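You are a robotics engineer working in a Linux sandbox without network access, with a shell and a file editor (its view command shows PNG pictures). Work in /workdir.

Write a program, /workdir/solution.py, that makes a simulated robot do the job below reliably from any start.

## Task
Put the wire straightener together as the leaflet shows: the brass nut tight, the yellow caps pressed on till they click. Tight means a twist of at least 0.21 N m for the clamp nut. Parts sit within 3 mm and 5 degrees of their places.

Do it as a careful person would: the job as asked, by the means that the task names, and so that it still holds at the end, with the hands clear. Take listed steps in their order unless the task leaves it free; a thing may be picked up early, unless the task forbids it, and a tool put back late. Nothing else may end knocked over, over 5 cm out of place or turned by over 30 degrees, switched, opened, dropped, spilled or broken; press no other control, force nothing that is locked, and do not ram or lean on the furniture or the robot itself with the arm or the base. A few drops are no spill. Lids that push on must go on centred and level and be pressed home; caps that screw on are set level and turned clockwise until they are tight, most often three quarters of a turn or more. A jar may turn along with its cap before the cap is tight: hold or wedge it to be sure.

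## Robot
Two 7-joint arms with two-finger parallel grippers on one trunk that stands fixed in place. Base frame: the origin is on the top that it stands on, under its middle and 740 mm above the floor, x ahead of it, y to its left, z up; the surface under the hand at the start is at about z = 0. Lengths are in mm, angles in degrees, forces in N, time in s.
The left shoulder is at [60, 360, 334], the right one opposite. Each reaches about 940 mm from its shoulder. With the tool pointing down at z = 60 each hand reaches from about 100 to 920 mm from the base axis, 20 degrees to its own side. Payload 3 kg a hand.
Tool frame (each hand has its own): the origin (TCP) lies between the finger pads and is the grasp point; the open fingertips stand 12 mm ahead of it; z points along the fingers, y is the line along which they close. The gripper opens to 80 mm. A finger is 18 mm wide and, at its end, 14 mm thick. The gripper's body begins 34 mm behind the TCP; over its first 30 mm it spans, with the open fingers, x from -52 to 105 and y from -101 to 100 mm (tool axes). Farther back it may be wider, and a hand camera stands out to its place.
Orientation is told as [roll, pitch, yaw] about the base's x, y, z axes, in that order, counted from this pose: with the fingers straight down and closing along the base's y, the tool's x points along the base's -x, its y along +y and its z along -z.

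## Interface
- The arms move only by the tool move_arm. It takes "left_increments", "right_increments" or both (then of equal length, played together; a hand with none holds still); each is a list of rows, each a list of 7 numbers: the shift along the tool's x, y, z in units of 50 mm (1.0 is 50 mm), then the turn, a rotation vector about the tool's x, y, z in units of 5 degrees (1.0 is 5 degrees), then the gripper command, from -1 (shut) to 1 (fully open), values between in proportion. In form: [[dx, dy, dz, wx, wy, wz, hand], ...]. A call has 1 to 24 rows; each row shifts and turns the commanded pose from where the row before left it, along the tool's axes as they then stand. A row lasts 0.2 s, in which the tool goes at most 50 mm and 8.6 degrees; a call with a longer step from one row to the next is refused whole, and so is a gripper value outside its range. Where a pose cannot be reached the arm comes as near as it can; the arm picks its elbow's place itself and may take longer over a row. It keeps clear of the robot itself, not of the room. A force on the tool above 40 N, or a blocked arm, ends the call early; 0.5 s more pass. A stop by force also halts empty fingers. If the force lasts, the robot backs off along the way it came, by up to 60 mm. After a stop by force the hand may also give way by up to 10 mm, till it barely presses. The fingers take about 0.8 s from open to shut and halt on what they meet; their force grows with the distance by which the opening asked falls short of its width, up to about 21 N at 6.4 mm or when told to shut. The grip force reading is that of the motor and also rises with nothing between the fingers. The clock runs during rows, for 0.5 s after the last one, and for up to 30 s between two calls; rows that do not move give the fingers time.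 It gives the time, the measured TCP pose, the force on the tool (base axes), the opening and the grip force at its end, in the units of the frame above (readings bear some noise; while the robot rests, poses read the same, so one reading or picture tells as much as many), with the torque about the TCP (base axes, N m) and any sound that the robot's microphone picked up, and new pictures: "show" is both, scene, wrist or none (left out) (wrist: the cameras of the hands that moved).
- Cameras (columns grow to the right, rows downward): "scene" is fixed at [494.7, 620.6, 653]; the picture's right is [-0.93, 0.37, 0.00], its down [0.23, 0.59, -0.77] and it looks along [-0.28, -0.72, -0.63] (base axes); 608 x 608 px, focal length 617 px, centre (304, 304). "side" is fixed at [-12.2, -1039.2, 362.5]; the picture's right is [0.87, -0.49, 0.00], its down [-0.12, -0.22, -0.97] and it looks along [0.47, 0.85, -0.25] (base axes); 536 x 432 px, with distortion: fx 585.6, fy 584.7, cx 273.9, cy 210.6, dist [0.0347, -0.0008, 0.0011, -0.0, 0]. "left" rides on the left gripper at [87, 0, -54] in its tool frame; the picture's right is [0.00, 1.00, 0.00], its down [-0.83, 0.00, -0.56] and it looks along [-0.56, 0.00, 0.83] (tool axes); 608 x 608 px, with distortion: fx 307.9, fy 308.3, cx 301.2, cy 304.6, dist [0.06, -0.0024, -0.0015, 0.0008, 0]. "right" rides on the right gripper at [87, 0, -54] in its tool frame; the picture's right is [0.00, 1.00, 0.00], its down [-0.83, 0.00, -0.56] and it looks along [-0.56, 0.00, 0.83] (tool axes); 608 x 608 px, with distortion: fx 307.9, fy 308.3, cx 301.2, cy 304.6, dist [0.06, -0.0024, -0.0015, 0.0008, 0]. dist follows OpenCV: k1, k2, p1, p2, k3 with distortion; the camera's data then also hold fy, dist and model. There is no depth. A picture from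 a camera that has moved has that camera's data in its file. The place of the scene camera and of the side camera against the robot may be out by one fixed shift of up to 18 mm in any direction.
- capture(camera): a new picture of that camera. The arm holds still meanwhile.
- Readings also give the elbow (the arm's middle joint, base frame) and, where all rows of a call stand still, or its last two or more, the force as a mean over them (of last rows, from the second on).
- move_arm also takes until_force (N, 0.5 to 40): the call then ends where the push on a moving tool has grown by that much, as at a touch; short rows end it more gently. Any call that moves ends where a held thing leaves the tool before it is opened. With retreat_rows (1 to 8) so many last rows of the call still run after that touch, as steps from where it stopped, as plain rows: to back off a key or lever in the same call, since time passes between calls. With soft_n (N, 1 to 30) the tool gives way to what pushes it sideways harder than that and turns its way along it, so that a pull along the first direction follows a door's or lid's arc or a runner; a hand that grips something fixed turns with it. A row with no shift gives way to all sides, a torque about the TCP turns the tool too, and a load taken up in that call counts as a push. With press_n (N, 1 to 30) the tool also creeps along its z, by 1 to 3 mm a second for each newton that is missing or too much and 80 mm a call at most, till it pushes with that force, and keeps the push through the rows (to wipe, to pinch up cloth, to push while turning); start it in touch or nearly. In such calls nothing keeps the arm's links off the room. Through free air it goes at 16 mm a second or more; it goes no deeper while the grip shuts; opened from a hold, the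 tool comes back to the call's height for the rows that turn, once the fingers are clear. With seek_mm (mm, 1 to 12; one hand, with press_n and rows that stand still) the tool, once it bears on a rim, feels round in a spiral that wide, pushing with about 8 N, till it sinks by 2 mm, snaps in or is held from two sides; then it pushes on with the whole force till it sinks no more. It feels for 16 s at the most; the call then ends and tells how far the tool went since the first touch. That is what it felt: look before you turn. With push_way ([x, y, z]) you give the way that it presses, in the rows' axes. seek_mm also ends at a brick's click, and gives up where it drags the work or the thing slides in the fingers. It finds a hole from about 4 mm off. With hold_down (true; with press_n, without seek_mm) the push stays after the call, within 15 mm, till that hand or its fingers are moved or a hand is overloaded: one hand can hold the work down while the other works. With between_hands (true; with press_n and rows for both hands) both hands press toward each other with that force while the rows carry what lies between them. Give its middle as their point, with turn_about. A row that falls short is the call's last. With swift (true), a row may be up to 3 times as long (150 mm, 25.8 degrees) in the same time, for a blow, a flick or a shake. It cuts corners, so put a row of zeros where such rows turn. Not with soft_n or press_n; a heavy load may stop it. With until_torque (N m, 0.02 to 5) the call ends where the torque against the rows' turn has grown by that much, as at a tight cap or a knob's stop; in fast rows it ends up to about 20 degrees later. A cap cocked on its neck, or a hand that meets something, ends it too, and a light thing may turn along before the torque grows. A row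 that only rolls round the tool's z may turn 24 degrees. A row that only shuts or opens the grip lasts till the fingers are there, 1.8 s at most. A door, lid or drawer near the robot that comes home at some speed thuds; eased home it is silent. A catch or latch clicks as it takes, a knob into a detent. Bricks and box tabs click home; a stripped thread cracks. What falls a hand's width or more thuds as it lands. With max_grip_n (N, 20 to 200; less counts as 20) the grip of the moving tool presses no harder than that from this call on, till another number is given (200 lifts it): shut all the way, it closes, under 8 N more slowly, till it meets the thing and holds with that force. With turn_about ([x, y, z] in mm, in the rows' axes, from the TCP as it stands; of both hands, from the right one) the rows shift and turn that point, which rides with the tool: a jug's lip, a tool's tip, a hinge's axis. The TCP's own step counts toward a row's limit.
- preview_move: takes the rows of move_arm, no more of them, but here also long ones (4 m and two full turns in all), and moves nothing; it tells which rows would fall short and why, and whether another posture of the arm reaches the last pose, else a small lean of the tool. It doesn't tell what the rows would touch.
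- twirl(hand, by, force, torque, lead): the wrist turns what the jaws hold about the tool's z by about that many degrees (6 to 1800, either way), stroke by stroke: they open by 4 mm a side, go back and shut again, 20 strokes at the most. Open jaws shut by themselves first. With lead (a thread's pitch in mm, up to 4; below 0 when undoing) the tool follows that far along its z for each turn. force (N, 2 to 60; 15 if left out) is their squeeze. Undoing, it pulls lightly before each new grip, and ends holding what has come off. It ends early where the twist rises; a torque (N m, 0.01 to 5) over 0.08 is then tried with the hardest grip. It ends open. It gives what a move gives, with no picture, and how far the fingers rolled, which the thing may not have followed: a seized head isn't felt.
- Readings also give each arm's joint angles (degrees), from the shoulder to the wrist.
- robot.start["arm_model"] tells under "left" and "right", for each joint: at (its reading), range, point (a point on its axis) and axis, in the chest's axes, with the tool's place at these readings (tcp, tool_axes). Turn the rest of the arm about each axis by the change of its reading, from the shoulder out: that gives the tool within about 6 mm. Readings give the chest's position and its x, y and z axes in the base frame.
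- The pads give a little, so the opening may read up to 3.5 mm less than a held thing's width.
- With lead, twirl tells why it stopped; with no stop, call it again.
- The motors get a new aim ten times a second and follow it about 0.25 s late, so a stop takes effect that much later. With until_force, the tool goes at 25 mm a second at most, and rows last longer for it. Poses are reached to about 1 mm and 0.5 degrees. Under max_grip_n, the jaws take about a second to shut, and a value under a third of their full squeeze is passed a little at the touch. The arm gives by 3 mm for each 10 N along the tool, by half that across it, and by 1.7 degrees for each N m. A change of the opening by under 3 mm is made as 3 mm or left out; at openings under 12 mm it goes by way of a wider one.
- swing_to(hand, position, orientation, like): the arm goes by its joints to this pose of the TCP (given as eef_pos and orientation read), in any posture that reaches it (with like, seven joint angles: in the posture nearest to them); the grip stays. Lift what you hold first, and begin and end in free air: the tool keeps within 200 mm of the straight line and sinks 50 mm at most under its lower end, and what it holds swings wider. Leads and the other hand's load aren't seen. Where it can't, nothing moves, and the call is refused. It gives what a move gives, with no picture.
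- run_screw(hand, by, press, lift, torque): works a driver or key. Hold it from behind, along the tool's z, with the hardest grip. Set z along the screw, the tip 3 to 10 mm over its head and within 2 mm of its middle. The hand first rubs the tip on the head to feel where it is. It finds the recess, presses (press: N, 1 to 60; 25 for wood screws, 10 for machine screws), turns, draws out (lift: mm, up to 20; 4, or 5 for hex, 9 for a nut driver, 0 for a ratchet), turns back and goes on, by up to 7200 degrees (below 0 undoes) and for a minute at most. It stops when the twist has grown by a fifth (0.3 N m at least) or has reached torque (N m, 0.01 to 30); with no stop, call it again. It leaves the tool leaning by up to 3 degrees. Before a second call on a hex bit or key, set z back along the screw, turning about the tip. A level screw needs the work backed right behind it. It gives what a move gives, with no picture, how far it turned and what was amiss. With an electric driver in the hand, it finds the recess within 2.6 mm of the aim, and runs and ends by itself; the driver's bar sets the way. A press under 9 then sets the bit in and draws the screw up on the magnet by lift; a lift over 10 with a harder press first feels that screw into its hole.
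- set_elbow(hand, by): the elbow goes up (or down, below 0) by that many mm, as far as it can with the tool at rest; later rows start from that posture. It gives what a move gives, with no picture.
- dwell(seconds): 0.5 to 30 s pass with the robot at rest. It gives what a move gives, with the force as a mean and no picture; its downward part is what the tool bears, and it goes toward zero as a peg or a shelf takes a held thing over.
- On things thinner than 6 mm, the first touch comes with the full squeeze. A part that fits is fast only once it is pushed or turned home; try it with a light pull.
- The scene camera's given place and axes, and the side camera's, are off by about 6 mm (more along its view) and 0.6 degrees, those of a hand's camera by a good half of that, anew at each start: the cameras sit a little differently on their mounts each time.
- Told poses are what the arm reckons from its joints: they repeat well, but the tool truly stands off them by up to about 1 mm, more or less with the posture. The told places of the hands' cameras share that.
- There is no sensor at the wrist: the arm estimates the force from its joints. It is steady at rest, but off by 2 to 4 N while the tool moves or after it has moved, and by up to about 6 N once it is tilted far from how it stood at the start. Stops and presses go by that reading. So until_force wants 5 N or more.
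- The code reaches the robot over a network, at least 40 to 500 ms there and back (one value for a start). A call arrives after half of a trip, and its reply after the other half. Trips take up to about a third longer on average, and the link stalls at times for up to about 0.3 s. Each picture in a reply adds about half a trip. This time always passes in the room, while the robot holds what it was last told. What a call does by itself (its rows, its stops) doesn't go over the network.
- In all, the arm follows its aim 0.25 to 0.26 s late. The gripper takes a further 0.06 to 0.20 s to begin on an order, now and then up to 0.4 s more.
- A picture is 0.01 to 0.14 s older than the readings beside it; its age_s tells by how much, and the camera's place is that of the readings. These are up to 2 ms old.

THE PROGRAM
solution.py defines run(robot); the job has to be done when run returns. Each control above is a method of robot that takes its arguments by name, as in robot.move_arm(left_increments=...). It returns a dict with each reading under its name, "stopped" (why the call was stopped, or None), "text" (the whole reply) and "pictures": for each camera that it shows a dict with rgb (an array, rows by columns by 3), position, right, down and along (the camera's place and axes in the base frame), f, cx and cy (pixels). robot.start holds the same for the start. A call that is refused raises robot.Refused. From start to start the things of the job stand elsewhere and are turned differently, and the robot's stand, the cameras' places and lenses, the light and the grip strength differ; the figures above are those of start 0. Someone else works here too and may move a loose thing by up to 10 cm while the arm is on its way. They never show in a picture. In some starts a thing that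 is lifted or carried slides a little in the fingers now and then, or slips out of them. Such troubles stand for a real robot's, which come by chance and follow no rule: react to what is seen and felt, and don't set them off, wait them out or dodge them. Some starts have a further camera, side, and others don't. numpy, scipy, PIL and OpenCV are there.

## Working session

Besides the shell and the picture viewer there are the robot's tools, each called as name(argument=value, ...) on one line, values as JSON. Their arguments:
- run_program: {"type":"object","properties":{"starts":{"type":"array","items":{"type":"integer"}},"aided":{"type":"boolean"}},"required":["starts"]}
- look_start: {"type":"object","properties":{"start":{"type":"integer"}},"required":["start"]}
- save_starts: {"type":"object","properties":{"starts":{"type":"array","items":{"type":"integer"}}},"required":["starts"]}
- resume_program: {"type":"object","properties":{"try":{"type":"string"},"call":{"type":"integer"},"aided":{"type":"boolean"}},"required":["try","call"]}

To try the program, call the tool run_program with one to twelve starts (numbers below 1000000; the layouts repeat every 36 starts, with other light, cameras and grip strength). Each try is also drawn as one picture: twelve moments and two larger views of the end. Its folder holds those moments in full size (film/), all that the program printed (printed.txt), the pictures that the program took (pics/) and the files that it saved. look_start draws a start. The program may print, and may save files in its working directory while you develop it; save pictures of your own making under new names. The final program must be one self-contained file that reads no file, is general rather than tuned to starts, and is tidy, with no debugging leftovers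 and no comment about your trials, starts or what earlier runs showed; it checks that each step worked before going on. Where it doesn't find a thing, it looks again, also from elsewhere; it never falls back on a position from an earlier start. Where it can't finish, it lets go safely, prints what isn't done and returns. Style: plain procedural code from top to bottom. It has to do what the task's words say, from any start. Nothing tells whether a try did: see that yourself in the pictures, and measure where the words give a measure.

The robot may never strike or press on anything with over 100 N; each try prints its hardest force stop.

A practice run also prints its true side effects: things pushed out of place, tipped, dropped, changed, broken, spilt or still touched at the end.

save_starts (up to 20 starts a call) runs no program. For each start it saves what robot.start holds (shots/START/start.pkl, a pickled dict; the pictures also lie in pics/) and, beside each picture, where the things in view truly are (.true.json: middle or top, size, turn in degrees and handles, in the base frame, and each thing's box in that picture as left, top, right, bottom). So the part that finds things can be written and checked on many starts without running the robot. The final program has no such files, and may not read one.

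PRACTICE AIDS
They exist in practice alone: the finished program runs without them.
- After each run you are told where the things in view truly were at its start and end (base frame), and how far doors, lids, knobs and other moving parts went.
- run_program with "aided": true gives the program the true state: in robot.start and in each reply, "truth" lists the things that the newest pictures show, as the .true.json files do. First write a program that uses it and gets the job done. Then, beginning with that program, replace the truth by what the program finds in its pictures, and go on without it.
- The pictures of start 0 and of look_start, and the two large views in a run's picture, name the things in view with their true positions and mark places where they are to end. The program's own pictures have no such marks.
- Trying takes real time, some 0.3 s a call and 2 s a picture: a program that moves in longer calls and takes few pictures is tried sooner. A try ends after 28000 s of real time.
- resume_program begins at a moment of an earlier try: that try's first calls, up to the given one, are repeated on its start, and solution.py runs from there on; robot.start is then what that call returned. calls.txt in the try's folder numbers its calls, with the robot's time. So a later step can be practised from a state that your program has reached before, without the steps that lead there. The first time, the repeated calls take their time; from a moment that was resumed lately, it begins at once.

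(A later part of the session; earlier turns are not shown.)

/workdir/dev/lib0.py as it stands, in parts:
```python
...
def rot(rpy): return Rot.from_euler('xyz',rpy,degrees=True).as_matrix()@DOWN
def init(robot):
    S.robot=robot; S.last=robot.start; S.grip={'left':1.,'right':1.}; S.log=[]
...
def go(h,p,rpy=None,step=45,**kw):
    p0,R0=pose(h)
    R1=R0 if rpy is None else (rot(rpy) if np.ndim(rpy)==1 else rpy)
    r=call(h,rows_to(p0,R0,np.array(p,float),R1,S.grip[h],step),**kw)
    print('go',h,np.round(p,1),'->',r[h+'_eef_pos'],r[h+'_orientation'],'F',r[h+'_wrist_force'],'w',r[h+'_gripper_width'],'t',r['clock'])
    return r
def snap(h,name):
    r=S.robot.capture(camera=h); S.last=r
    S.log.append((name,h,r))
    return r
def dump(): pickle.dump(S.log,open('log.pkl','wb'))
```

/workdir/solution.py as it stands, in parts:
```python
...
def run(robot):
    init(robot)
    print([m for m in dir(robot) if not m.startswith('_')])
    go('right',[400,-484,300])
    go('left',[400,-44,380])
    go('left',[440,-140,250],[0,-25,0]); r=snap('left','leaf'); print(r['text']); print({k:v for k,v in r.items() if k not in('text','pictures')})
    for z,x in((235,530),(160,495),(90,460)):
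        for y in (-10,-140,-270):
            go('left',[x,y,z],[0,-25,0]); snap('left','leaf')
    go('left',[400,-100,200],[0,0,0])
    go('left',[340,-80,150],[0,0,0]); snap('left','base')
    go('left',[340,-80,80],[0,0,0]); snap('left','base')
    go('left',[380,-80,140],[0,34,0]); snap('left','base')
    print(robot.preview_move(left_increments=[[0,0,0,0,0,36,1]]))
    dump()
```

run_program(starts=[0], aided=true)

```text
start 0: the program crashed; ended at 4 s after 4 calls; force stops 0; side effects: none; picture: runs/003_start0/film.png
truly, at the start (base frame, mm): roller slide middle [430.0, -232.0, 19.0], turned 74.0 degrees; grooved roller middle [537.0, 161.0, 8.0], turned 81.0 degrees; grooved roller middle [331.0, 87.0, 8.0], turned 162.0 degrees; grooved roller middle [193.0, 83.0, 8.0], turned 0.0 degrees; grooved roller middle [422.0, -111.0, 8.0], turned -137.0 degrees; grooved roller middle [100.0, 224.0, 8.0], turned 165.0 degrees; wire guide middle [473.0, 61.0, 17.0], turned 113.0 degrees; wire guide middle [416.0, 129.0, 17.0], turned -56.0 degrees; clamp nut middle [539.0, -542.0, 18.0], turned 120.0 degrees; stud cap middle [255.0, -291.0, 8.0], turned 123.0 degrees; stud cap middle [254.0, -469.0, 8.0], turned -88.0 degrees; stud cap middle [402.0, -352.0, 8.0], turned -22.0 degrees; stud cap middle [335.0, -403.0, 8.0], turned 162.0 degrees; stud cap middle [218.0, -191.0, 8.0], turned 41.0 degrees; leaflet middle [616.0, -140.0, 133.0], turned -91.0 degrees
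truly, at the end (base frame, mm): roller slide middle [430.0, -232.0, 19.0], turned 74.0 degrees; grooved roller middle [537.0, 161.0, 8.0], turned 81.0 degrees; grooved roller middle [331.0, 87.0, 8.0], turned 162.0 degrees; grooved roller middle [193.0, 83.0, 8.0], turned 0.0 degrees; grooved roller middle [422.0, -111.0, 8.0], turned -137.0 degrees; grooved roller middle [100.0, 224.0, 8.0], turned 165.0 degrees; wire guide middle [473.0, 61.0, 17.0], turned 113.0 degrees; wire guide middle [416.0, 129.0, 17.0], turned -56.0 degrees; clamp nut middle [539.0, -542.0, 18.0], turned 120.0 degrees; stud cap middle [255.0, -291.0, 8.0], turned 123.0 degrees; stud cap middle [254.0, -469.0, 8.0], turned -88.0 degrees; stud cap middle [402.0, -352.0, 8.0], turned -22.0 degrees; stud cap middle [335.0, -403.0, 8.0], turned 162.0 degrees; stud cap middle [218.0, -191.0, 8.0], turned 41.0 degrees; leaflet middle [616.0, -140.0, 133.0], turned -91.0 degrees
.0, 161.0, 8.0], 'size': [40.0, 40.0, 16.0], 'yaw': 81.0, 'tilt': 0, 'foot_top_z': [0.0, 16.0]}, {'name': 'grooved roller', 'centre': [331.0, 87.0, 8.0], 'size': [40.0, 40.0, 16.0], 'yaw': 162.0, 'tilt': 0, 'foot_top_z': [0.0, 16.0]}, {'name': 'grooved roller', 'centre': [193.0, 83.0, 8.0], 'size': [40.0, 40.0, 16.0], 'yaw': 0.0, 'tilt': 0, 'foot_top_z': [0.0, 16.0]}, {'name': 'grooved roller', 'centre': [422.0, -111.0, 8.0], 'size': [40.0, 40.0, 16.0], 'yaw': -137.0, 'tilt': 0, 'foot_top_z': [0.0, 16.0]}, {'name': 'grooved roller', 'centre': [100.0, 224.0, 8.0], 'size': [40.0, 40.0, 16.0], 'yaw': 165.0, 'tilt': 0, 'foot_top_z': [0.0, 16.0]}, {'name': 'wire guide', 'centre': [473.0, 61.0, 17.0], 'size': [16.0, 28.0, 34.0], 'yaw': 113.0, 'tilt': 0, 'foot_top_z': [0.0, 34.0]}, {'name': 'wire guide', 'centre': [416.0, 129.0, 17.0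], 'size': [16.0, 28.0, 34.0], 'yaw': -56.0, 'tilt': 0, 'foot_top_z': [0.0, 34.0]}, {'name': 'clamp nut', 'centre': [539.0, -542.0, 18.0], 'size': [31.0, 31.0, 36.0], 'yaw': 120.0, 'tilt': 0, 'foot_top_z': [0.0, 36.0]}, {'name': 'stud cap', 'centre': [255.0, -291.0, 8.0], 'size': [22.0, 22.0, 15.0], 'yaw': 123.0, 'tilt': 0, 'foot_top_z': [0.0, 15.0]}, {'name': 'stud cap', 'centre': [254.0, -469.0, 8.0], 'size': [22.0, 22.0, 15.0], 'yaw': -88.0, 'tilt': 0, 'foot_top_z': [0.0, 15.0]}, {'name': 'stud cap', 'centre': [402.0, -352.0, 8.0], 'size': [22.0, 22.0, 15.0], 'yaw': -22.0, 'tilt': 0, 'foot_top_z': [0.0, 15.0]}, {'name': 'stud cap', 'centre': [335.0, -403.0, 8.0], 'size': [22.0, 22.0, 15.0], 'yaw': 162.0, 'tilt': 0, 'foot_top_z': [0.0, 15.0]}, {'name': 'stud cap', 'centre': [218.0, -191.0, 8.0], 'size': [22.0, 22.0, 15.0], 'yaw': 41.0, 'tilt': 0, 'foot_top_z': [0.0, 15.0]}, {'name': 'leaflet', 'centre': [616.0, -140.0, 133.0], 'size': [420.0, 193.0, 265.0], 'yaw': -91.0, 'tilt': 0, 'foot_top_z': [0.0, 265.0]}]}
Traceback (most recent call last):
  File "solution.py", line 42, in run
    go('left',[x,y,z],[0,-25,0]); snap('left','leaf')
    ~~^^^^^^^^^^^^^^^^^^^^^^^^^^
  File "solution.py", line 24, in go
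    p0,R0=pose(h)
          ~~~~^^^
  File "solution.py", line 9, in pose
    return np.array(S.last[h+'_eef_pos'],float), rot(S.last[h+'_orientation'])
                    ~~~~~~^^^^^^^^^^^^^^
KeyError: 'left_eef_pos'
```

```bash
cd /workdir; ls -R runs/003_start0 | head -40; cut -c1-700 runs/003_start0/printed.txt | head -12; cat runs/003_start0/calls.txt | cut -c1-200
```

```text
runs/003_start0:
calls.txt
film
film.png
pics
printed.txt
solution.py

runs/003_start0/film:
00_0s.png
01_0s.png
02_0s.png
03_0s.png
04_0s.png
05_0s.png
06_4s.png
07_4s.png
08_4s.png
09_4s.png
10_4s.png
11_4s.png

runs/003_start0/pics:
000_left.json
000_left.png
000_right.json
000_right.png
000_scene.json
000_scene.png
000_side.json
000_side.png
004_left.json
004_left.png
['Refused', 'start']
go right [ 400 -484  300] -> [399.0, -484.5, 299.8] [0.0, -0.3, 0.0] F [-0.7, -0.2, -0.2] w 80.1 t 1.1
go left [400 -44 380] -> [399.7, -43.6, 380.1] [0.0, -0.1, 0.0] F [-0.6, -0.4, -0.3] w 80.1 t 2.7
go left [ 440 -140  250] -> [439.6, -140.1, 250.2] [-0.1, -24.8, 0.0] F [-2.1, 2.0, 1.1] w 80.1 t 4.2
taken
{'stopped': None, 'taken': '', 'truth': [{'name': 'roller slide', 'centre': [430.0, -232.0, 19.0], 'size': [112.0, 58.0, 37.0], 'yaw': 74.0, 'tilt': 0, 'foot_top_z': [0.0, 37.0]}, {'name': 'grooved roller', 'centre': [537.0, 161.0, 8.0], 'size': [40.0, 40.0, 16.0], 'yaw': 81.0, 'tilt': 0, 'foot_top_z': [0.0, 16.0]}, {'name': 'grooved roller', 'centre': [331.0, 87.0, 8.0], 'size': [40.0, 40.0, 16.0], 'yaw': 162.0, 'tilt': 0, 'foot_top_z': [0.0, 16.0]}, {'name': 'grooved roller', 'centre': [193.0, 83.0, 8.0], 'size': [40.0, 40.0, 16.0], 'yaw': 0.0, 'tilt': 0, 'foot_top_z': [0.0, 16.0]}, {'name': 'grooved roller', 'centre': [422.0, -111.0, 8.0], 'size': [40.0, 40.0, 16.0], 'yaw': -137.0, 'tilt'
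Traceback (most recent call last):
  File "solution.py", line 42, in run
1 1.1 s move_arm
2 2.7 s move_arm
3 4.2 s move_arm
4 4.3 s capture
```

```bash
cd /workdir; sed -i "s/r=S.robot.capture(camera=h); S.last=r/r=S.robot.capture(camera=h); r['state']={k:v for k,v in S.last.items() if k not in('pictures','truth')}/" dev/lib0.py solution.py
sed -i "s/; print(r\['text'\]); print({k:v for k,v in r.items() if k not in('text','pictures')})//" solution.py; sed -i "s/^    print(\[m for.*//" solution.py
```

```text
(no output)
```

run_program(starts=[0])

```text
start 0: the program ran to its end; ended at 28 s after 30 calls; force stops 0; side effects: none; picture: runs/004_start0/film.png
truly, at the start (base frame, mm): roller slide middle [430.0, -232.0, 19.0], turned 74.0 degrees; grooved roller middle [537.0, 161.0, 8.0], turned 81.0 degrees; grooved roller middle [331.0, 87.0, 8.0], turned 162.0 degrees; grooved roller middle [193.0, 83.0, 8.0], turned 0.0 degrees; grooved roller middle [422.0, -111.0, 8.0], turned -137.0 degrees; grooved roller middle [100.0, 224.0, 8.0], turned 165.0 degrees; wire guide middle [473.0, 61.0, 17.0], turned 113.0 degrees; wire guide middle [416.0, 129.0, 17.0], turned -56.0 degrees; clamp nut middle [539.0, -542.0, 18.0], turned 120.0 degrees; stud cap middle [255.0, -291.0, 8.0], turned 123.0 degrees; stud cap middle [254.0, -469.0, 8.0], turned -88.0 degrees; stud cap middle [402.0, -352.0, 8.0], turned -22.0 degrees; stud cap middle [335.0, -403.0, 8.0], turned 162.0 degrees; stud cap middle [218.0, -191.0, 8.0], turned 41.0 degrees; leaflet middle [616.0, -140.0, 133.0], turned -91.0 degrees
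truly, at the end (base frame, mm): roller slide middle [430.0, -232.0, 19.0], turned 74.0 degrees; grooved roller middle [537.0, 161.0, 8.0], turned 81.0 degrees; grooved roller middle [331.0, 87.0, 8.0], turned 162.0 degrees; grooved roller middle [193.0, 83.0, 8.0], turned 0.0 degrees; grooved roller middle [422.0, -111.0, 8.0], turned -137.0 degrees; grooved roller middle [100.0, 224.0, 8.0], turned 165.0 degrees; wire guide middle [473.0, 61.0, 17.0], turned 113.0 degrees; wire guide middle [416.0, 129.0, 17.0], turned -56.0 degrees; clamp nut middle [539.0, -542.0, 18.0], turned 120.0 degrees; stud cap middle [255.0, -291.0, 8.0], turned 123.0 degrees; stud cap middle [254.0, -469.0, 8.0], turned -88.0 degrees; stud cap middle [402.0, -352.0, 8.0], turned -22.0 degrees; stud cap middle [335.0, -403.0, 8.0], turned 162.0 degrees; stud cap middle [218.0, -191.0, 8.0], turned 41.0 degrees; leaflet middle [616.0, -140.0, 133.0], turned -91.0 degrees
go right [ 400 -484  300] -> [399.1, -484.3, 299.9] [0.0, -0.2, 0.0] F [-1.0, -0.1, 0.2] w 80.1 t 1.0
go left [400 -44 380] -> [399.9, -43.4, 380.1] [0.0, -0.1, 0.0] F [-1.0, -0.1, 0.4] w 80.1 t 2.6
go left [ 440 -140  250] -> [440.2, -139.6, 250.3] [0.1, -24.9, -0.1] F [-2.3, 2.1, 1.6] w 80.1 t 4.1
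go left [530 -10 235] -> [529.7, -9.5, 234.5] [-0.1, -24.9, -0.1] F [-2.0, -0.5, 0.4] w 80.1 t 5.8
go left [ 530 -140  235] -> [530.2, -140.3, 234.8] [0.0, -25.0, -0.1] F [-0.9, -0.5, 0.1] w 80.1 t 8.0
go left [ 530 -270  235] -> [530.6, -269.8, 235.6] [0.1, -25.1, 0.1] F [-1.1, 1.1, 2.0] w 80.1 t 9.6
go left [495 -10 160] -> [494.4, -10.5, 158.6] [0.0, -25.0, 0.1] F [-1.0, -1.0, 1.8] w 80.1 t 12.7
go left [ 495 -140  160] -> [494.8, -140.5, 160.9] [0.0, -24.9, 0.1] F [-1.6, 0.6, 0.7] w 80.1 t 14.3
go left [ 495 -270  160] -> [495.4, -269.4, 160.2] [0.1, -24.9, 0.1] F [-2.0, 0.6, 0.3] w 80.1 t 15.7
go left [460 -10  90] -> [460.8, -11.1, 89.4] [-0.3, -25.1, 0.1] F [-0.2, -0.4, 1.0] w 80.1 t 18.0
go left [ 460 -140   90] -> [459.7, -138.6, 88.6] [0.1, -24.9, 0.1] F [-0.9, 0.5, 1.3] w 80.1 t 19.5
go left [ 460 -270   90] -> [459.9, -270.3, 90.3] [0.2, -25.2, -0.2] F [-1.0, 1.2, 1.5] w 80.1 t 21.0
go left [ 400 -100  200] -> [399.6, -99.7, 199.4] [-0.4, -0.2, 0.0] F [0.1, -1.2, 0.8] w 80.1 t 22.9
go left [340 -80 150] -> [340.5, -80.0, 151.1] [0.4, 0.2, -0.4] F [-0.5, -0.2, 2.2] w 80.1 t 23.9
go left [340 -80  80] -> [339.7, -80.6, 79.4] [0.0, 0.0, 0.0] F [-0.7, 0.2, 2.2] w 80.1 t 25.4
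go left [380 -80 140] -> [380.1, -79.3, 141.2] [-0.1, 34.0, 0.3] F [0.1, -0.1, -1.3] w 80.1 t 27.2
{'stopped': None, 'text': 'every row is in reach', 'every row is in reach': '', 'pictures': {}}
```

```bash
cd /workdir; ls runs/004_start0 runs/004_start0/pics | head -60 | tr '\n' ' '; python3 -c "
import cv2,glob,numpy as np
fs=sorted(glob.glob('runs/004_start0/pics/0*_left.png'))[1:]
print(fs)
ims=[cv2.imread(f)[::-1,::-1] for f in fs]
cv2.imwrite('dev/a.png',np.vstack([np.hstack([i[150:608] for i in ims[1+3*r:4+3*r]]) for r in range(3)]))
cv2.imwrite('dev/b.png',np.hstack(ims[10:13]))
"
```

```text
runs/004_start0: calls.txt film film.png log.pkl pics printed.txt solution.py  runs/004_start0/pics: 000_left.json 000_left.png 000_right.json 000_right.png 000_scene.json 000_scene.png 000_side.json 000_side.png 004_left.json 004_left.png 007_left.json 007_left.png 009_left.json 009_left.png 011_left.json 011_left.png 014_left.json 014_left.png 016_left.json 016_left.png 018_left.json 018_left.png 021_left.json 021_left.png 023_left.json 023_left.png 025_left.json 025_left.png 029_left.json 029_left.png 031_left.json 031_left.png 033_left.json 033_left.png ['runs/004_start0/pics/004_left.png', 'runs/004_start0/pics/007_left.png', 'runs/004_start0/pics/009_left.png', 'runs/004_start0/pics/011_left.png', 'runs/004_start0/pics/014_left.png', 'runs/004_start0/pics/016_left.png', 'runs/004_start0/pics/018_left.png', 'runs/004_start0/pics/021_left.png', 'runs/004_start0/pics/023_left.png', 'runs/004_start0/pics/025_left.png', 'runs/004_start0/pics/029_left.png', 'runs/004_start0/pics/031_left.png', 'runs/004_start0/pics/033_left.png']
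```

View /workdir/dev/a.png

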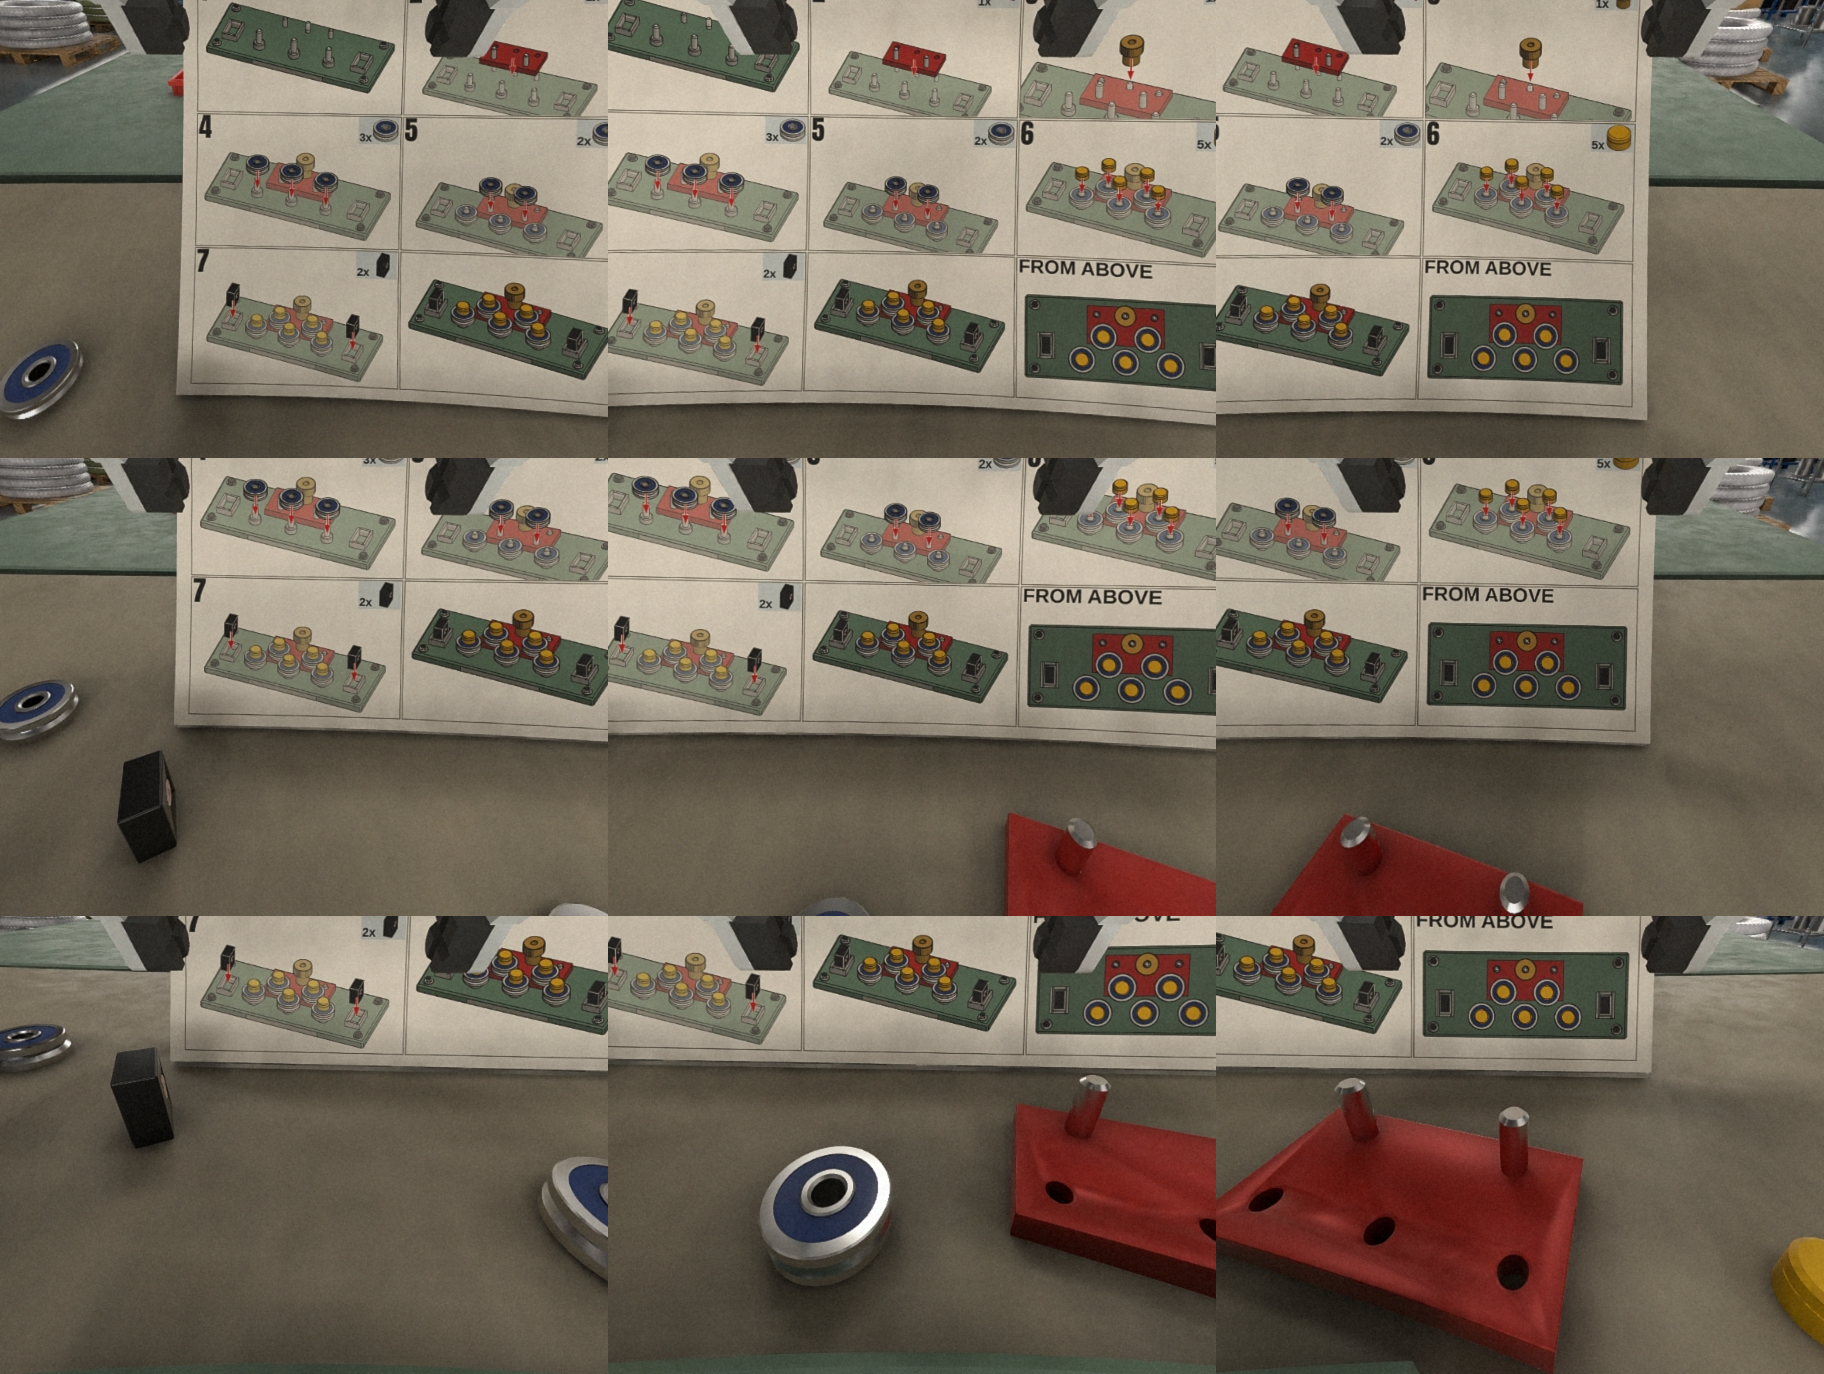

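View /workdir/dev/b.png

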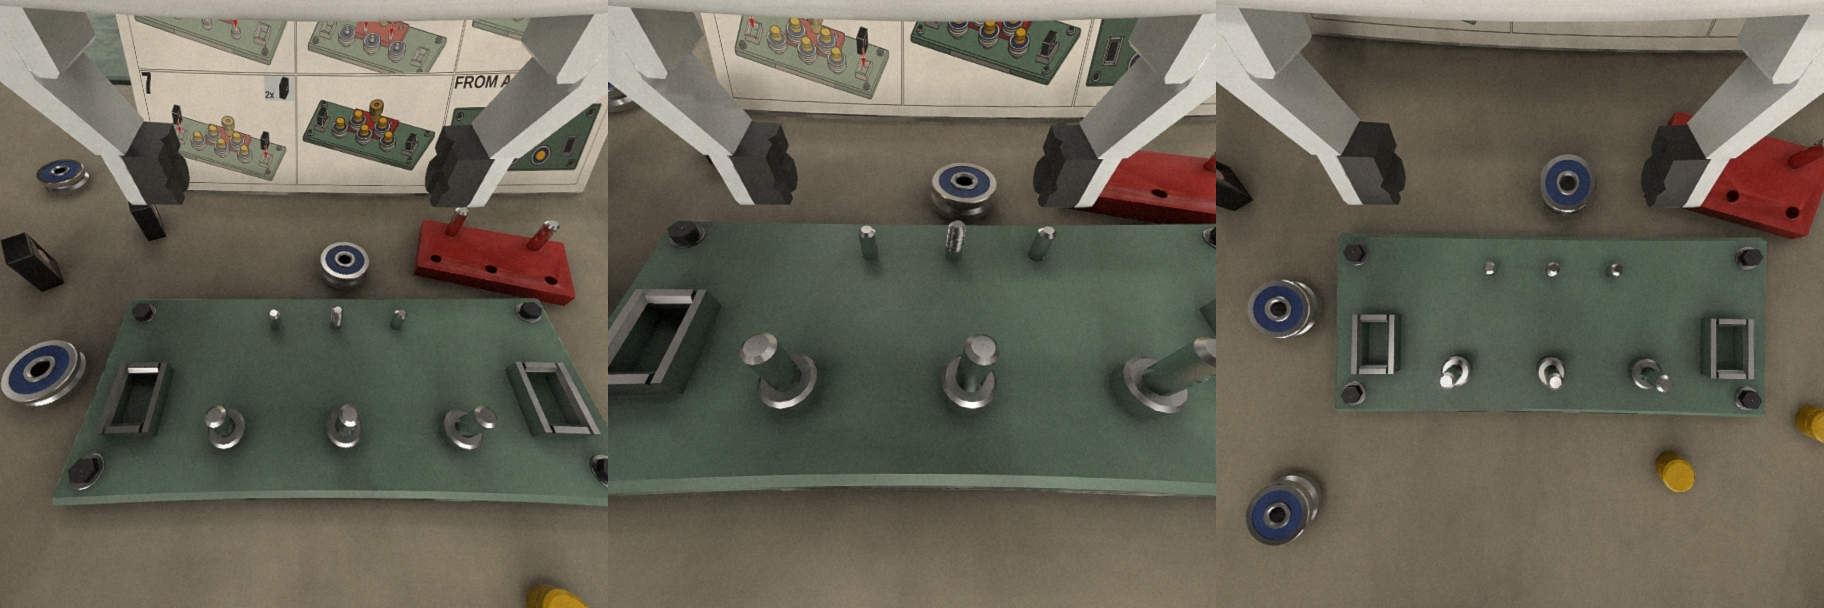

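```bash
cd /workdir; python3 - <<'E'
import json,collections,pickle,numpy as np,cv2
c=collections.Counter()
ims=[]
for i in range(36):
    s=pickle.load(open(f'shots/{i}/start.pkl','rb'))
    t=json.load(open(f'shots/{i}/pics/000_scene.true.json'))['things']
    for x in t: c[(x['name'],tuple(x['size']),x['tilt'],tuple(x['foot_top_z']))]+=1
    L=[x for x in t if x['name']=='leaflet'][0]
    a=np.radians(L['yaw']); u=np.array([np.cos(a),np.sin(a),0]); b=np.array([-np.sin(a),np.cos(a),0]); c0=np.array([*L['centre'][:2],0])-b*96.5
    U,V=np.meshgrid(np.linspace(-215,215,344),np.linspace(305,-5,248))
    P=c0+U[...,None]*u+V[...,None]*(b*0.454+np.array([0,0,0.891]))
    best=None
    for cam,p in s['pictures'].items():
        d=P-p['position']; z=d@p['along']
        if (p['position']-c0)@(-b*0.891+np.array([0,0,.454]))<100: continue
        x=d@p['right']/z;y=d@p['down']/z;k=1+p.get('dist',[0])[0]*(x*x+y*y)
        X=(p['f']*x*k+p['cx']).astype('f4');Y=(p['f']*y*k+p['cy']).astype('f4')
        ok=((X>0)&(X<p['rgb'].shape[1])&(Y>0)&(Y<p['rgb'].shape[0]))
        area=ok.mean()**3*np.abs(np.gradient(X,axis=1)*np.gradient(Y,axis=0)-np.gradient(X,axis=0)*np.gradient(Y,axis=1)).min()
        if best is None or area>best[0]: best=(area,cv2.remap(p['rgb'],X,Y,cv2.INTER_CUBIC)[:,:,::-1])
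    ims.append(best[1])
print(c)
cv2.imwrite('dev/a.png',np.vstack([np.hstack(ims[r*6:r*6+6]) for r in range(6)]))
E
cat dev/lib0.py > solution.py; cat >> solution.py <<'E'
def aim(h,T,d,rpy,name):
    R=rot(rpy); al=R@np.array([-0.35,0,0.937]); cam=np.array(T)-al*d
    go(h,cam-R@np.array([87,0,-54.]),rpy); snap(h,name)
def run(robot):
    init(robot)
    go('right',[400,-584,300])
    go('left',[400,-44,380])
    B=[315,-95,25]
    for rpy in ([0,0,0],[0,20,0],[0,20,-45],[0,0,-45],[0,0,-90],[0,20,-90],[0,20,-135],[0,20,-45],[0,20,45],[0,0,45],[0,0,80],[0,20,80],[20,10,0],[-20,10,0]):
        aim('left',B,190,rpy,'base')
    for T in ([290,-30,30],[290,-95,30],[290,-155,30],[355,-50,20],[355,-95,20],[355,-135,20],[315,20,20],[315,-205,20]):
        aim('left',T,125,[0,5,0],'near')
    for nm,T in (('slide',[430,-232,15]),('roller',[331,87,10]),('guide',[416,129,20]),('cap',[255,-291,10])):
        go('left',[T[0]-30,T[1],120],[0,0,0])
        for rpy in ([0,0,0],[0,20,0],[0,0,-50],[0,0,50]):
            aim('left',T,130,rpy,nm)
    go('left',[350,200,250],[0,0,0])
    for rpy in ([0,0,0],[0,20,0],[0,-20,0],[0,0,-50]):
        aim('right',[539,-542,20],130,rpy,'nut')
    dump()
E
```

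```text
Counter({('grooved roller', (40.0, 40.0, 16.0), 0, (0.0, 16.0)): 180, ('stud cap', (22.0, 22.0, 15.0), 0, (0.0, 15.0)): 180, ('wire guide', (16.0, 28.0, 34.0), 0, (0.0, 34.0)): 72, ('leaflet', (420.0, 193.0, 265.0), 0, (0.0, 265.0)): 47, ('roller slide', (112.0, 58.0, 37.0), 0, (0.0, 37.0)): 36, ('clamp nut', (31.0, 31.0, 36.0), 0, (0.0, 36.0)): 36})
```

View /workdir/dev/a.png

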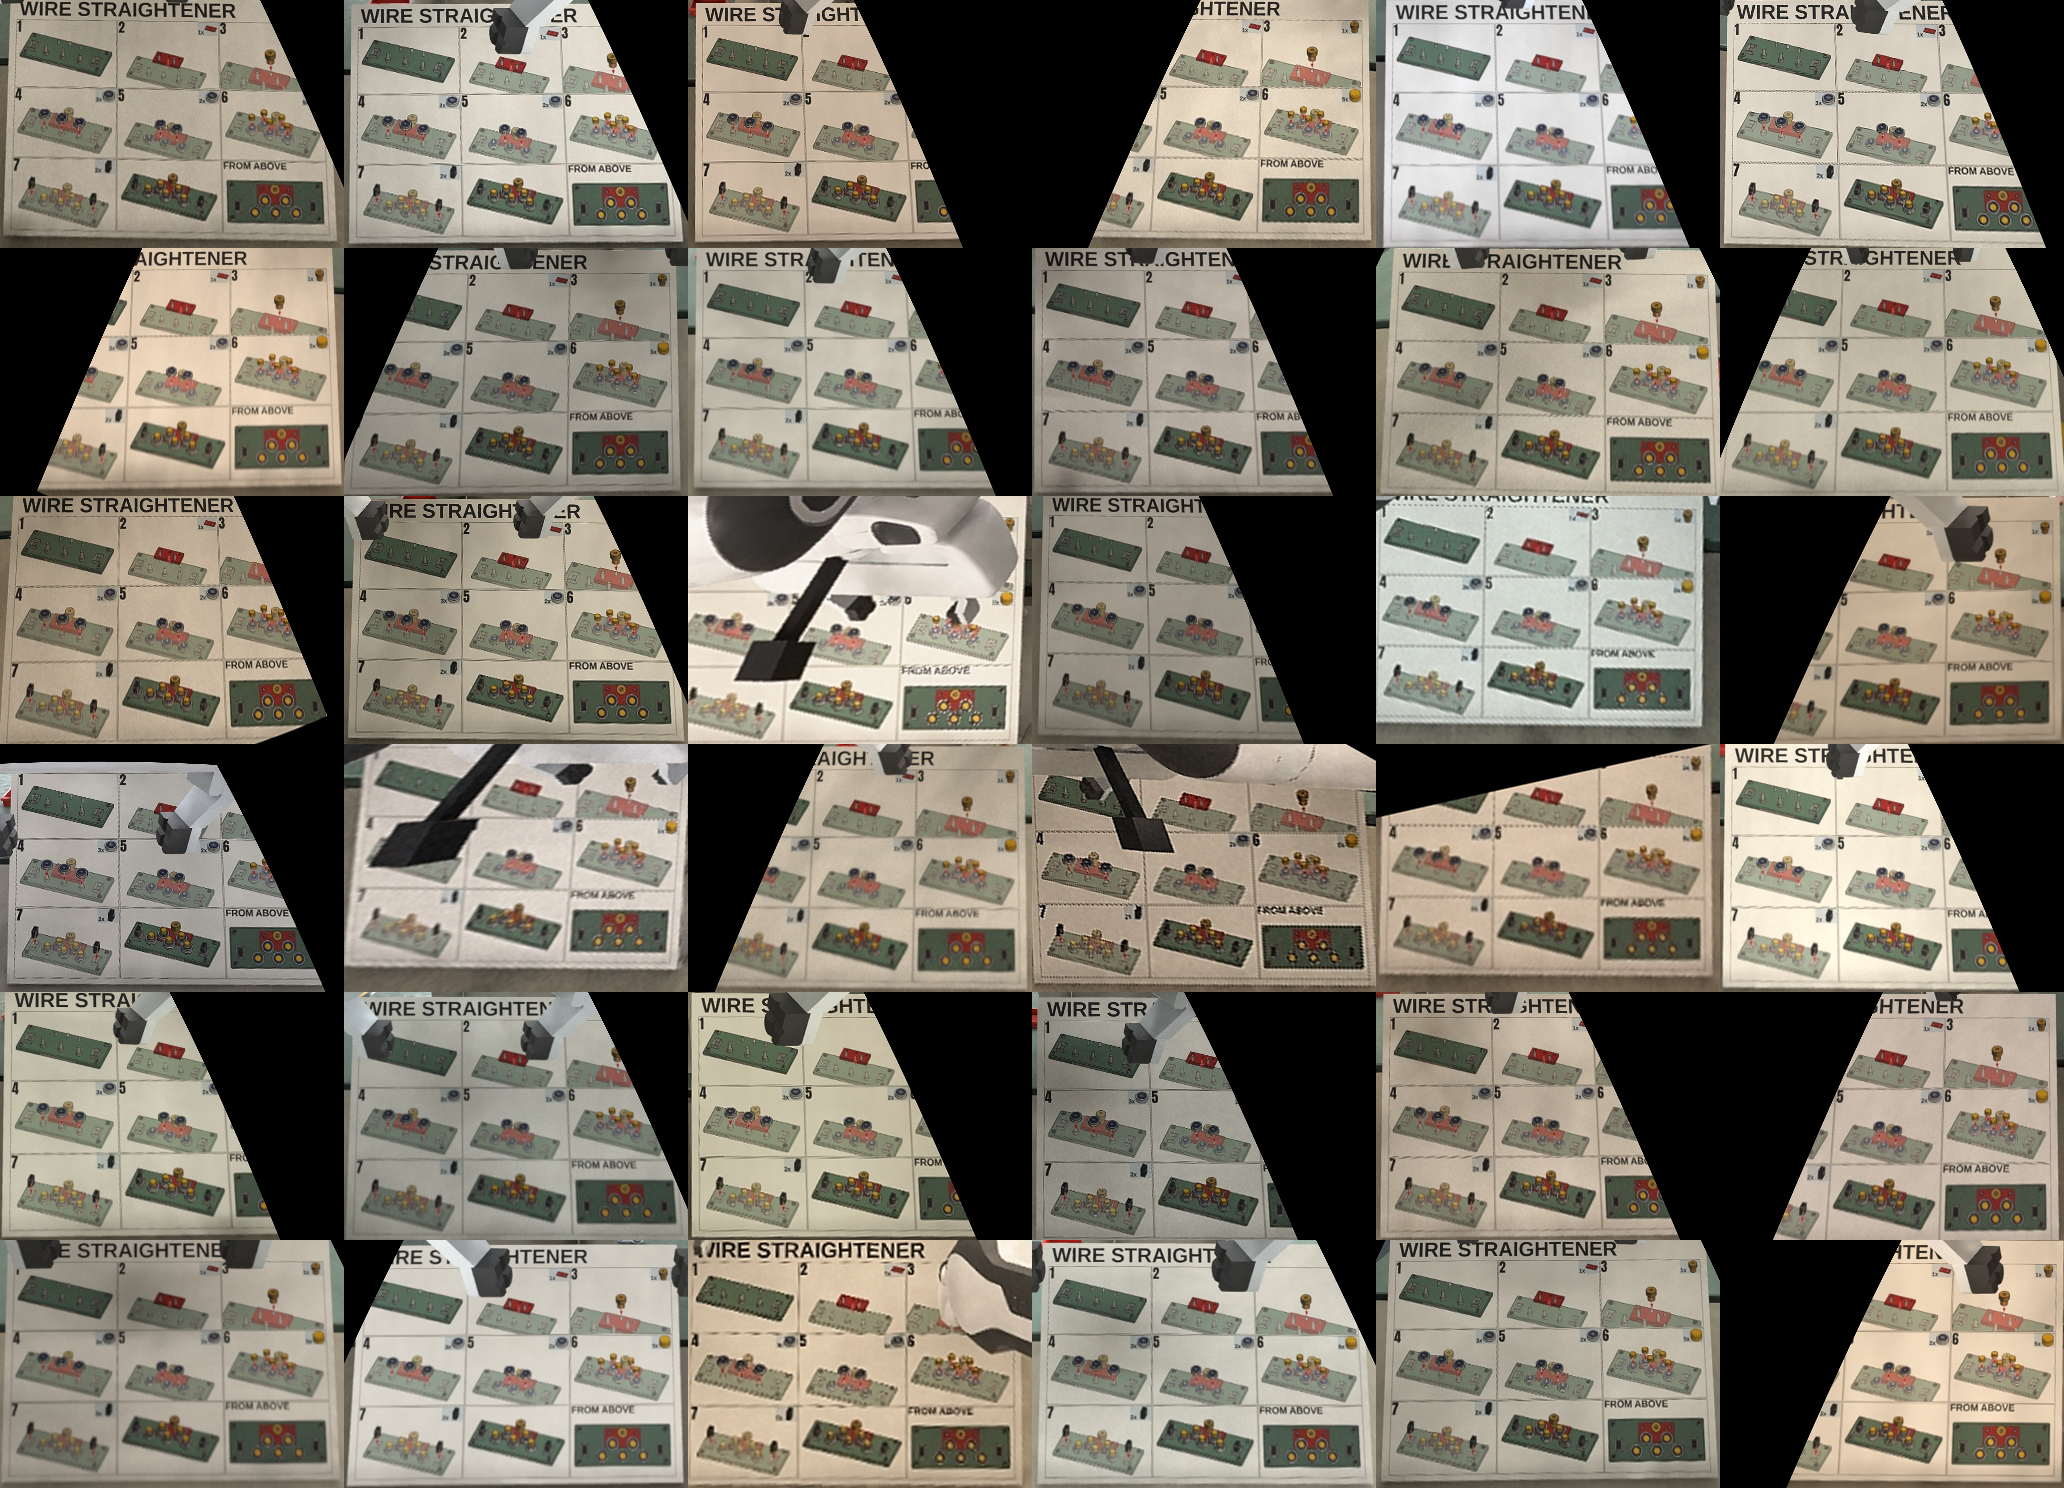

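run_program(starts=[0])

```text
start 0: the program ran to its end; ended at 102 s after 91 calls; force stops 0; side effects: none; picture: runs/005_start0/film.png
truly, at the start (base frame, mm): roller slide middle [430.0, -232.0, 19.0], turned 74.0 degrees; grooved roller middle [537.0, 161.0, 8.0], turned 81.0 degrees; grooved roller middle [331.0, 87.0, 8.0], turned 162.0 degrees; grooved roller middle [193.0, 83.0, 8.0], turned 0.0 degrees; grooved roller middle [422.0, -111.0, 8.0], turned -137.0 degrees; grooved roller middle [100.0, 224.0, 8.0], turned 165.0 degrees; wire guide middle [473.0, 61.0, 17.0], turned 113.0 degrees; wire guide middle [416.0, 129.0, 17.0], turned -56.0 degrees; clamp nut middle [539.0, -542.0, 18.0], turned 120.0 degrees; stud cap middle [255.0, -291.0, 8.0], turned 123.0 degrees; stud cap middle [254.0, -469.0, 8.0], turned -88.0 degrees; stud cap middle [402.0, -352.0, 8.0], turned -22.0 degrees; stud cap middle [335.0, -403.0, 8.0], turned 162.0 degrees; stud cap middle [218.0, -191.0, 8.0], turned 41.0 degrees; leaflet middle [616.0, -140.0, 133.0], turned -91.0 degrees
truly, at the end (base frame, mm): roller slide middle [430.0, -232.0, 19.0], turned 74.0 degrees; grooved roller middle [537.0, 161.0, 8.0], turned 81.0 degrees; grooved roller middle [331.0, 87.0, 8.0], turned 162.0 degrees; grooved roller middle [193.0, 83.0, 8.0], turned 0.0 degrees; grooved roller middle [422.0, -111.0, 8.0], turned -137.0 degrees; grooved roller middle [100.0, 224.0, 8.0], turned 165.0 degrees; wire guide middle [473.0, 61.0, 17.0], turned 113.0 degrees; wire guide middle [416.0, 129.0, 17.0], turned -56.0 degrees; clamp nut middle [539.0, -542.0, 18.0], turned 120.0 degrees; stud cap middle [255.0, -291.0, 8.0], turned 123.0 degrees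; stud cap middle [254.0, -469.0, 8.0], turned -88.0 degrees; stud cap middle [402.0, -352.0, 8.0], turned -22.0 degrees; stud cap middle [335.0, -403.0, 8.0], turned 162.0 degrees; stud cap middle [218.0, -191.0, 8.0], turned 41.0 degrees; leaflet middle [616.0, -140.0, 133.0], turned -91.0 degrees
 -232.    82.8] -> [471.7, -231.5, 83.5] [0.0, -0.1, 0.1] F [-1.9, 0.4, 0.7] w 80.1 t 46.3
go left [ 492.2 -232.    64.5] -> [492.3, -232.5, 64.5] [0.3, 19.9, -0.2] F [0.3, -1.0, 1.2] w 80.1 t 47.8
go left [ 456.7 -263.8   82.8] -> [456.3, -264.0, 83.3] [0.0, -0.3, -49.9] F [-0.7, 1.0, -0.2] w 80.1 t 50.2
go left [ 456.7 -200.2   82.8] -> [457.1, -199.7, 82.6] [0.2, 0.3, 50.1] F [-0.8, -1.1, 1.3] w 80.1 t 53.7
go left [301  87 120] -> [300.9, 86.7, 121.0] [0.0, -0.2, -0.1] F [0.4, -1.5, 0.4] w 80.1 t 56.4
go left [372.5  87.   77.8] -> [372.7, 87.5, 76.5] [0.1, 0.1, -0.1] F [-1.8, 0.4, 1.4] w 80.1 t 58.0
go left [393.2  87.   59.5] -> [392.6, 86.9, 60.9] [0.0, 19.9, 0.2] F [-0.7, -1.5, 0.7] w 80.1 t 59.4
go left [357.7  55.2  77.8] -> [358.1, 55.7, 77.8] [0.0, 0.2, -50.1] F [1.0, 1.1, -0.4] w 80.1 t 61.7
go left [357.7 118.8  77.8] -> [357.7, 118.4, 77.7] [-0.3, 0.1, 50.2] F [-0.2, -3.0, 0.3] w 80.1 t 65.2
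go left [386 129 120] -> [385.8, 129.2, 119.5] [0.4, 0.3, -0.4] F [-1.4, -0.9, -0.6] w 80.1 t 67.5
go left [457.5 129.   87.8] -> [458.3, 128.2, 87.3] [0.2, 0.0, 0.1] F [-1.4, -1.2, 0.8] w 80.1 t 68.6
go left [478.2 129.   69.5] -> [477.7, 129.8, 70.5] [-0.2, 19.9, 0.1] F [-0.9, -1.6, -1.0] w 80.1 t 70.0
go left [442.7  97.2  87.8] -> [442.3, 96.7, 87.6] [0.0, -0.4, -49.9] F [0.5, 0.1, 0.9] w 80.1 t 72.3
go left [442.7 160.8  87.8] -> [443.3, 160.6, 87.7] [0.1, -0.1, 50.0] F [-0.5, -1.4, -0.5] w 80.1 t 75.8
go left [ 225 -291  120] -> [228.1, -280.8, 119.0] [0.1, 0.2, 0.7] F [-0.9, 0.5, 0.2] w 80.1 t 81.8
go left [ 296.5 -291.    77.8] -> [297.2, -290.3, 77.8] [0.0, 0.3, 0.2] F [-1.2, 0.0, 1.4] w 80.1 t 82.8
go left [ 317.2 -291.    59.5] -> [316.4, -291.2, 60.8] [-0.2, 19.6, -0.2] F [-0.5, -0.4, 0.7] w 80.1 t 84.3
go left [ 281.7 -322.8   77.8] -> [282.6, -323.1, 76.9] [0.2, 0.3, -50.1] F [0.2, -0.3, 0.6] w 80.1 t 86.6
go left [ 281.7 -259.2   77.8] -> [281.4, -259.4, 77.8] [0.0, 0.3, 50.2] F [-0.9, -1.0, 0.3] w 80.1 t 90.2
go left [350 200 250] -> [349.5, 200.0, 250.7] [-0.1, -0.1, 0.3] F [-1.8, -1.0, -0.4] w 80.1 t 94.2
go right [ 580.5 -542.    87.8] -> [581.1, -541.1, 87.4] [0.0, 0.1, 0.0] F [-0.6, -1.7, -1.1] w 80.1 t 96.2
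go right [ 601.2 -542.    69.5] -> [600.5, -542.6, 70.4] [0.1, 20.0, -0.1] F [-0.8, -0.9, -0.9] w 80.1 t 97.7
go right [ 554.8 -542.    97.9] -> [555.2, -542.2, 97.8] [-0.1, -20.4, 0.2] F [-0.9, 0.0, -1.6] w 80.1 t 99.8
go right [ 565.7 -573.8   87.8] -> [565.8, -573.4, 87.7] [-0.4, 0.0, -50.4] F [-1.3, -0.9, 0.7] w 80.1 t 102.1
```

```bash
cd /workdir; cat > dev/v.py <<'E'
import pickle,numpy as np,cv2
def load(run): return pickle.load(open(f'runs/{run}/log.pkl','rb'))
def tile(ims,cols,name='dev/a.png'):
    h=max(i.shape[0] for i in ims); w=max(i.shape[1] for i in ims)
    rows=(len(ims)+cols-1)//cols
    o=np.zeros((rows*h,cols*w,3),np.uint8)
    for k,i in enumerate(ims): o[k//cols*h:k//cols*h+i.shape[0],k%cols*w:k%cols*w+i.shape[1]]=i
    cv2.imwrite(name,o[:,:,::-1])
def crop(im,c,r,s):
    M=np.array([[s,0,s*(r-c[0])],[0,s,s*(r-c[1])]],float)
    return cv2.warpAffine(im,M,(int(2*r*s),int(2*r*s)),flags=cv2.INTER_CUBIC)
def bright(im,g=1.5): return np.clip(im*g,0,255).astype(np.uint8)
E
python3 - <<'E'
import sys; sys.path.insert(0,'dev')
from v import *
L=load('005_start0')
ims=[]
for nm,h,r in L:
    if nm in('near',): ims.append(bright(crop(r['pictures'][h]['rgb'],(301,228),60,3.5))[::-1,::-1])
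for k in ('roller','guide','cap','nut'):
    x=[(h,r) for nm,h,r in L if nm==k]
    for h,r in (x[0],x[2]): ims.append(bright(crop(r['pictures'][h]['rgb'],(301,228),70,3))[::-1,::-1])
tile(ims,4)
E
```

```text
(no output)
```

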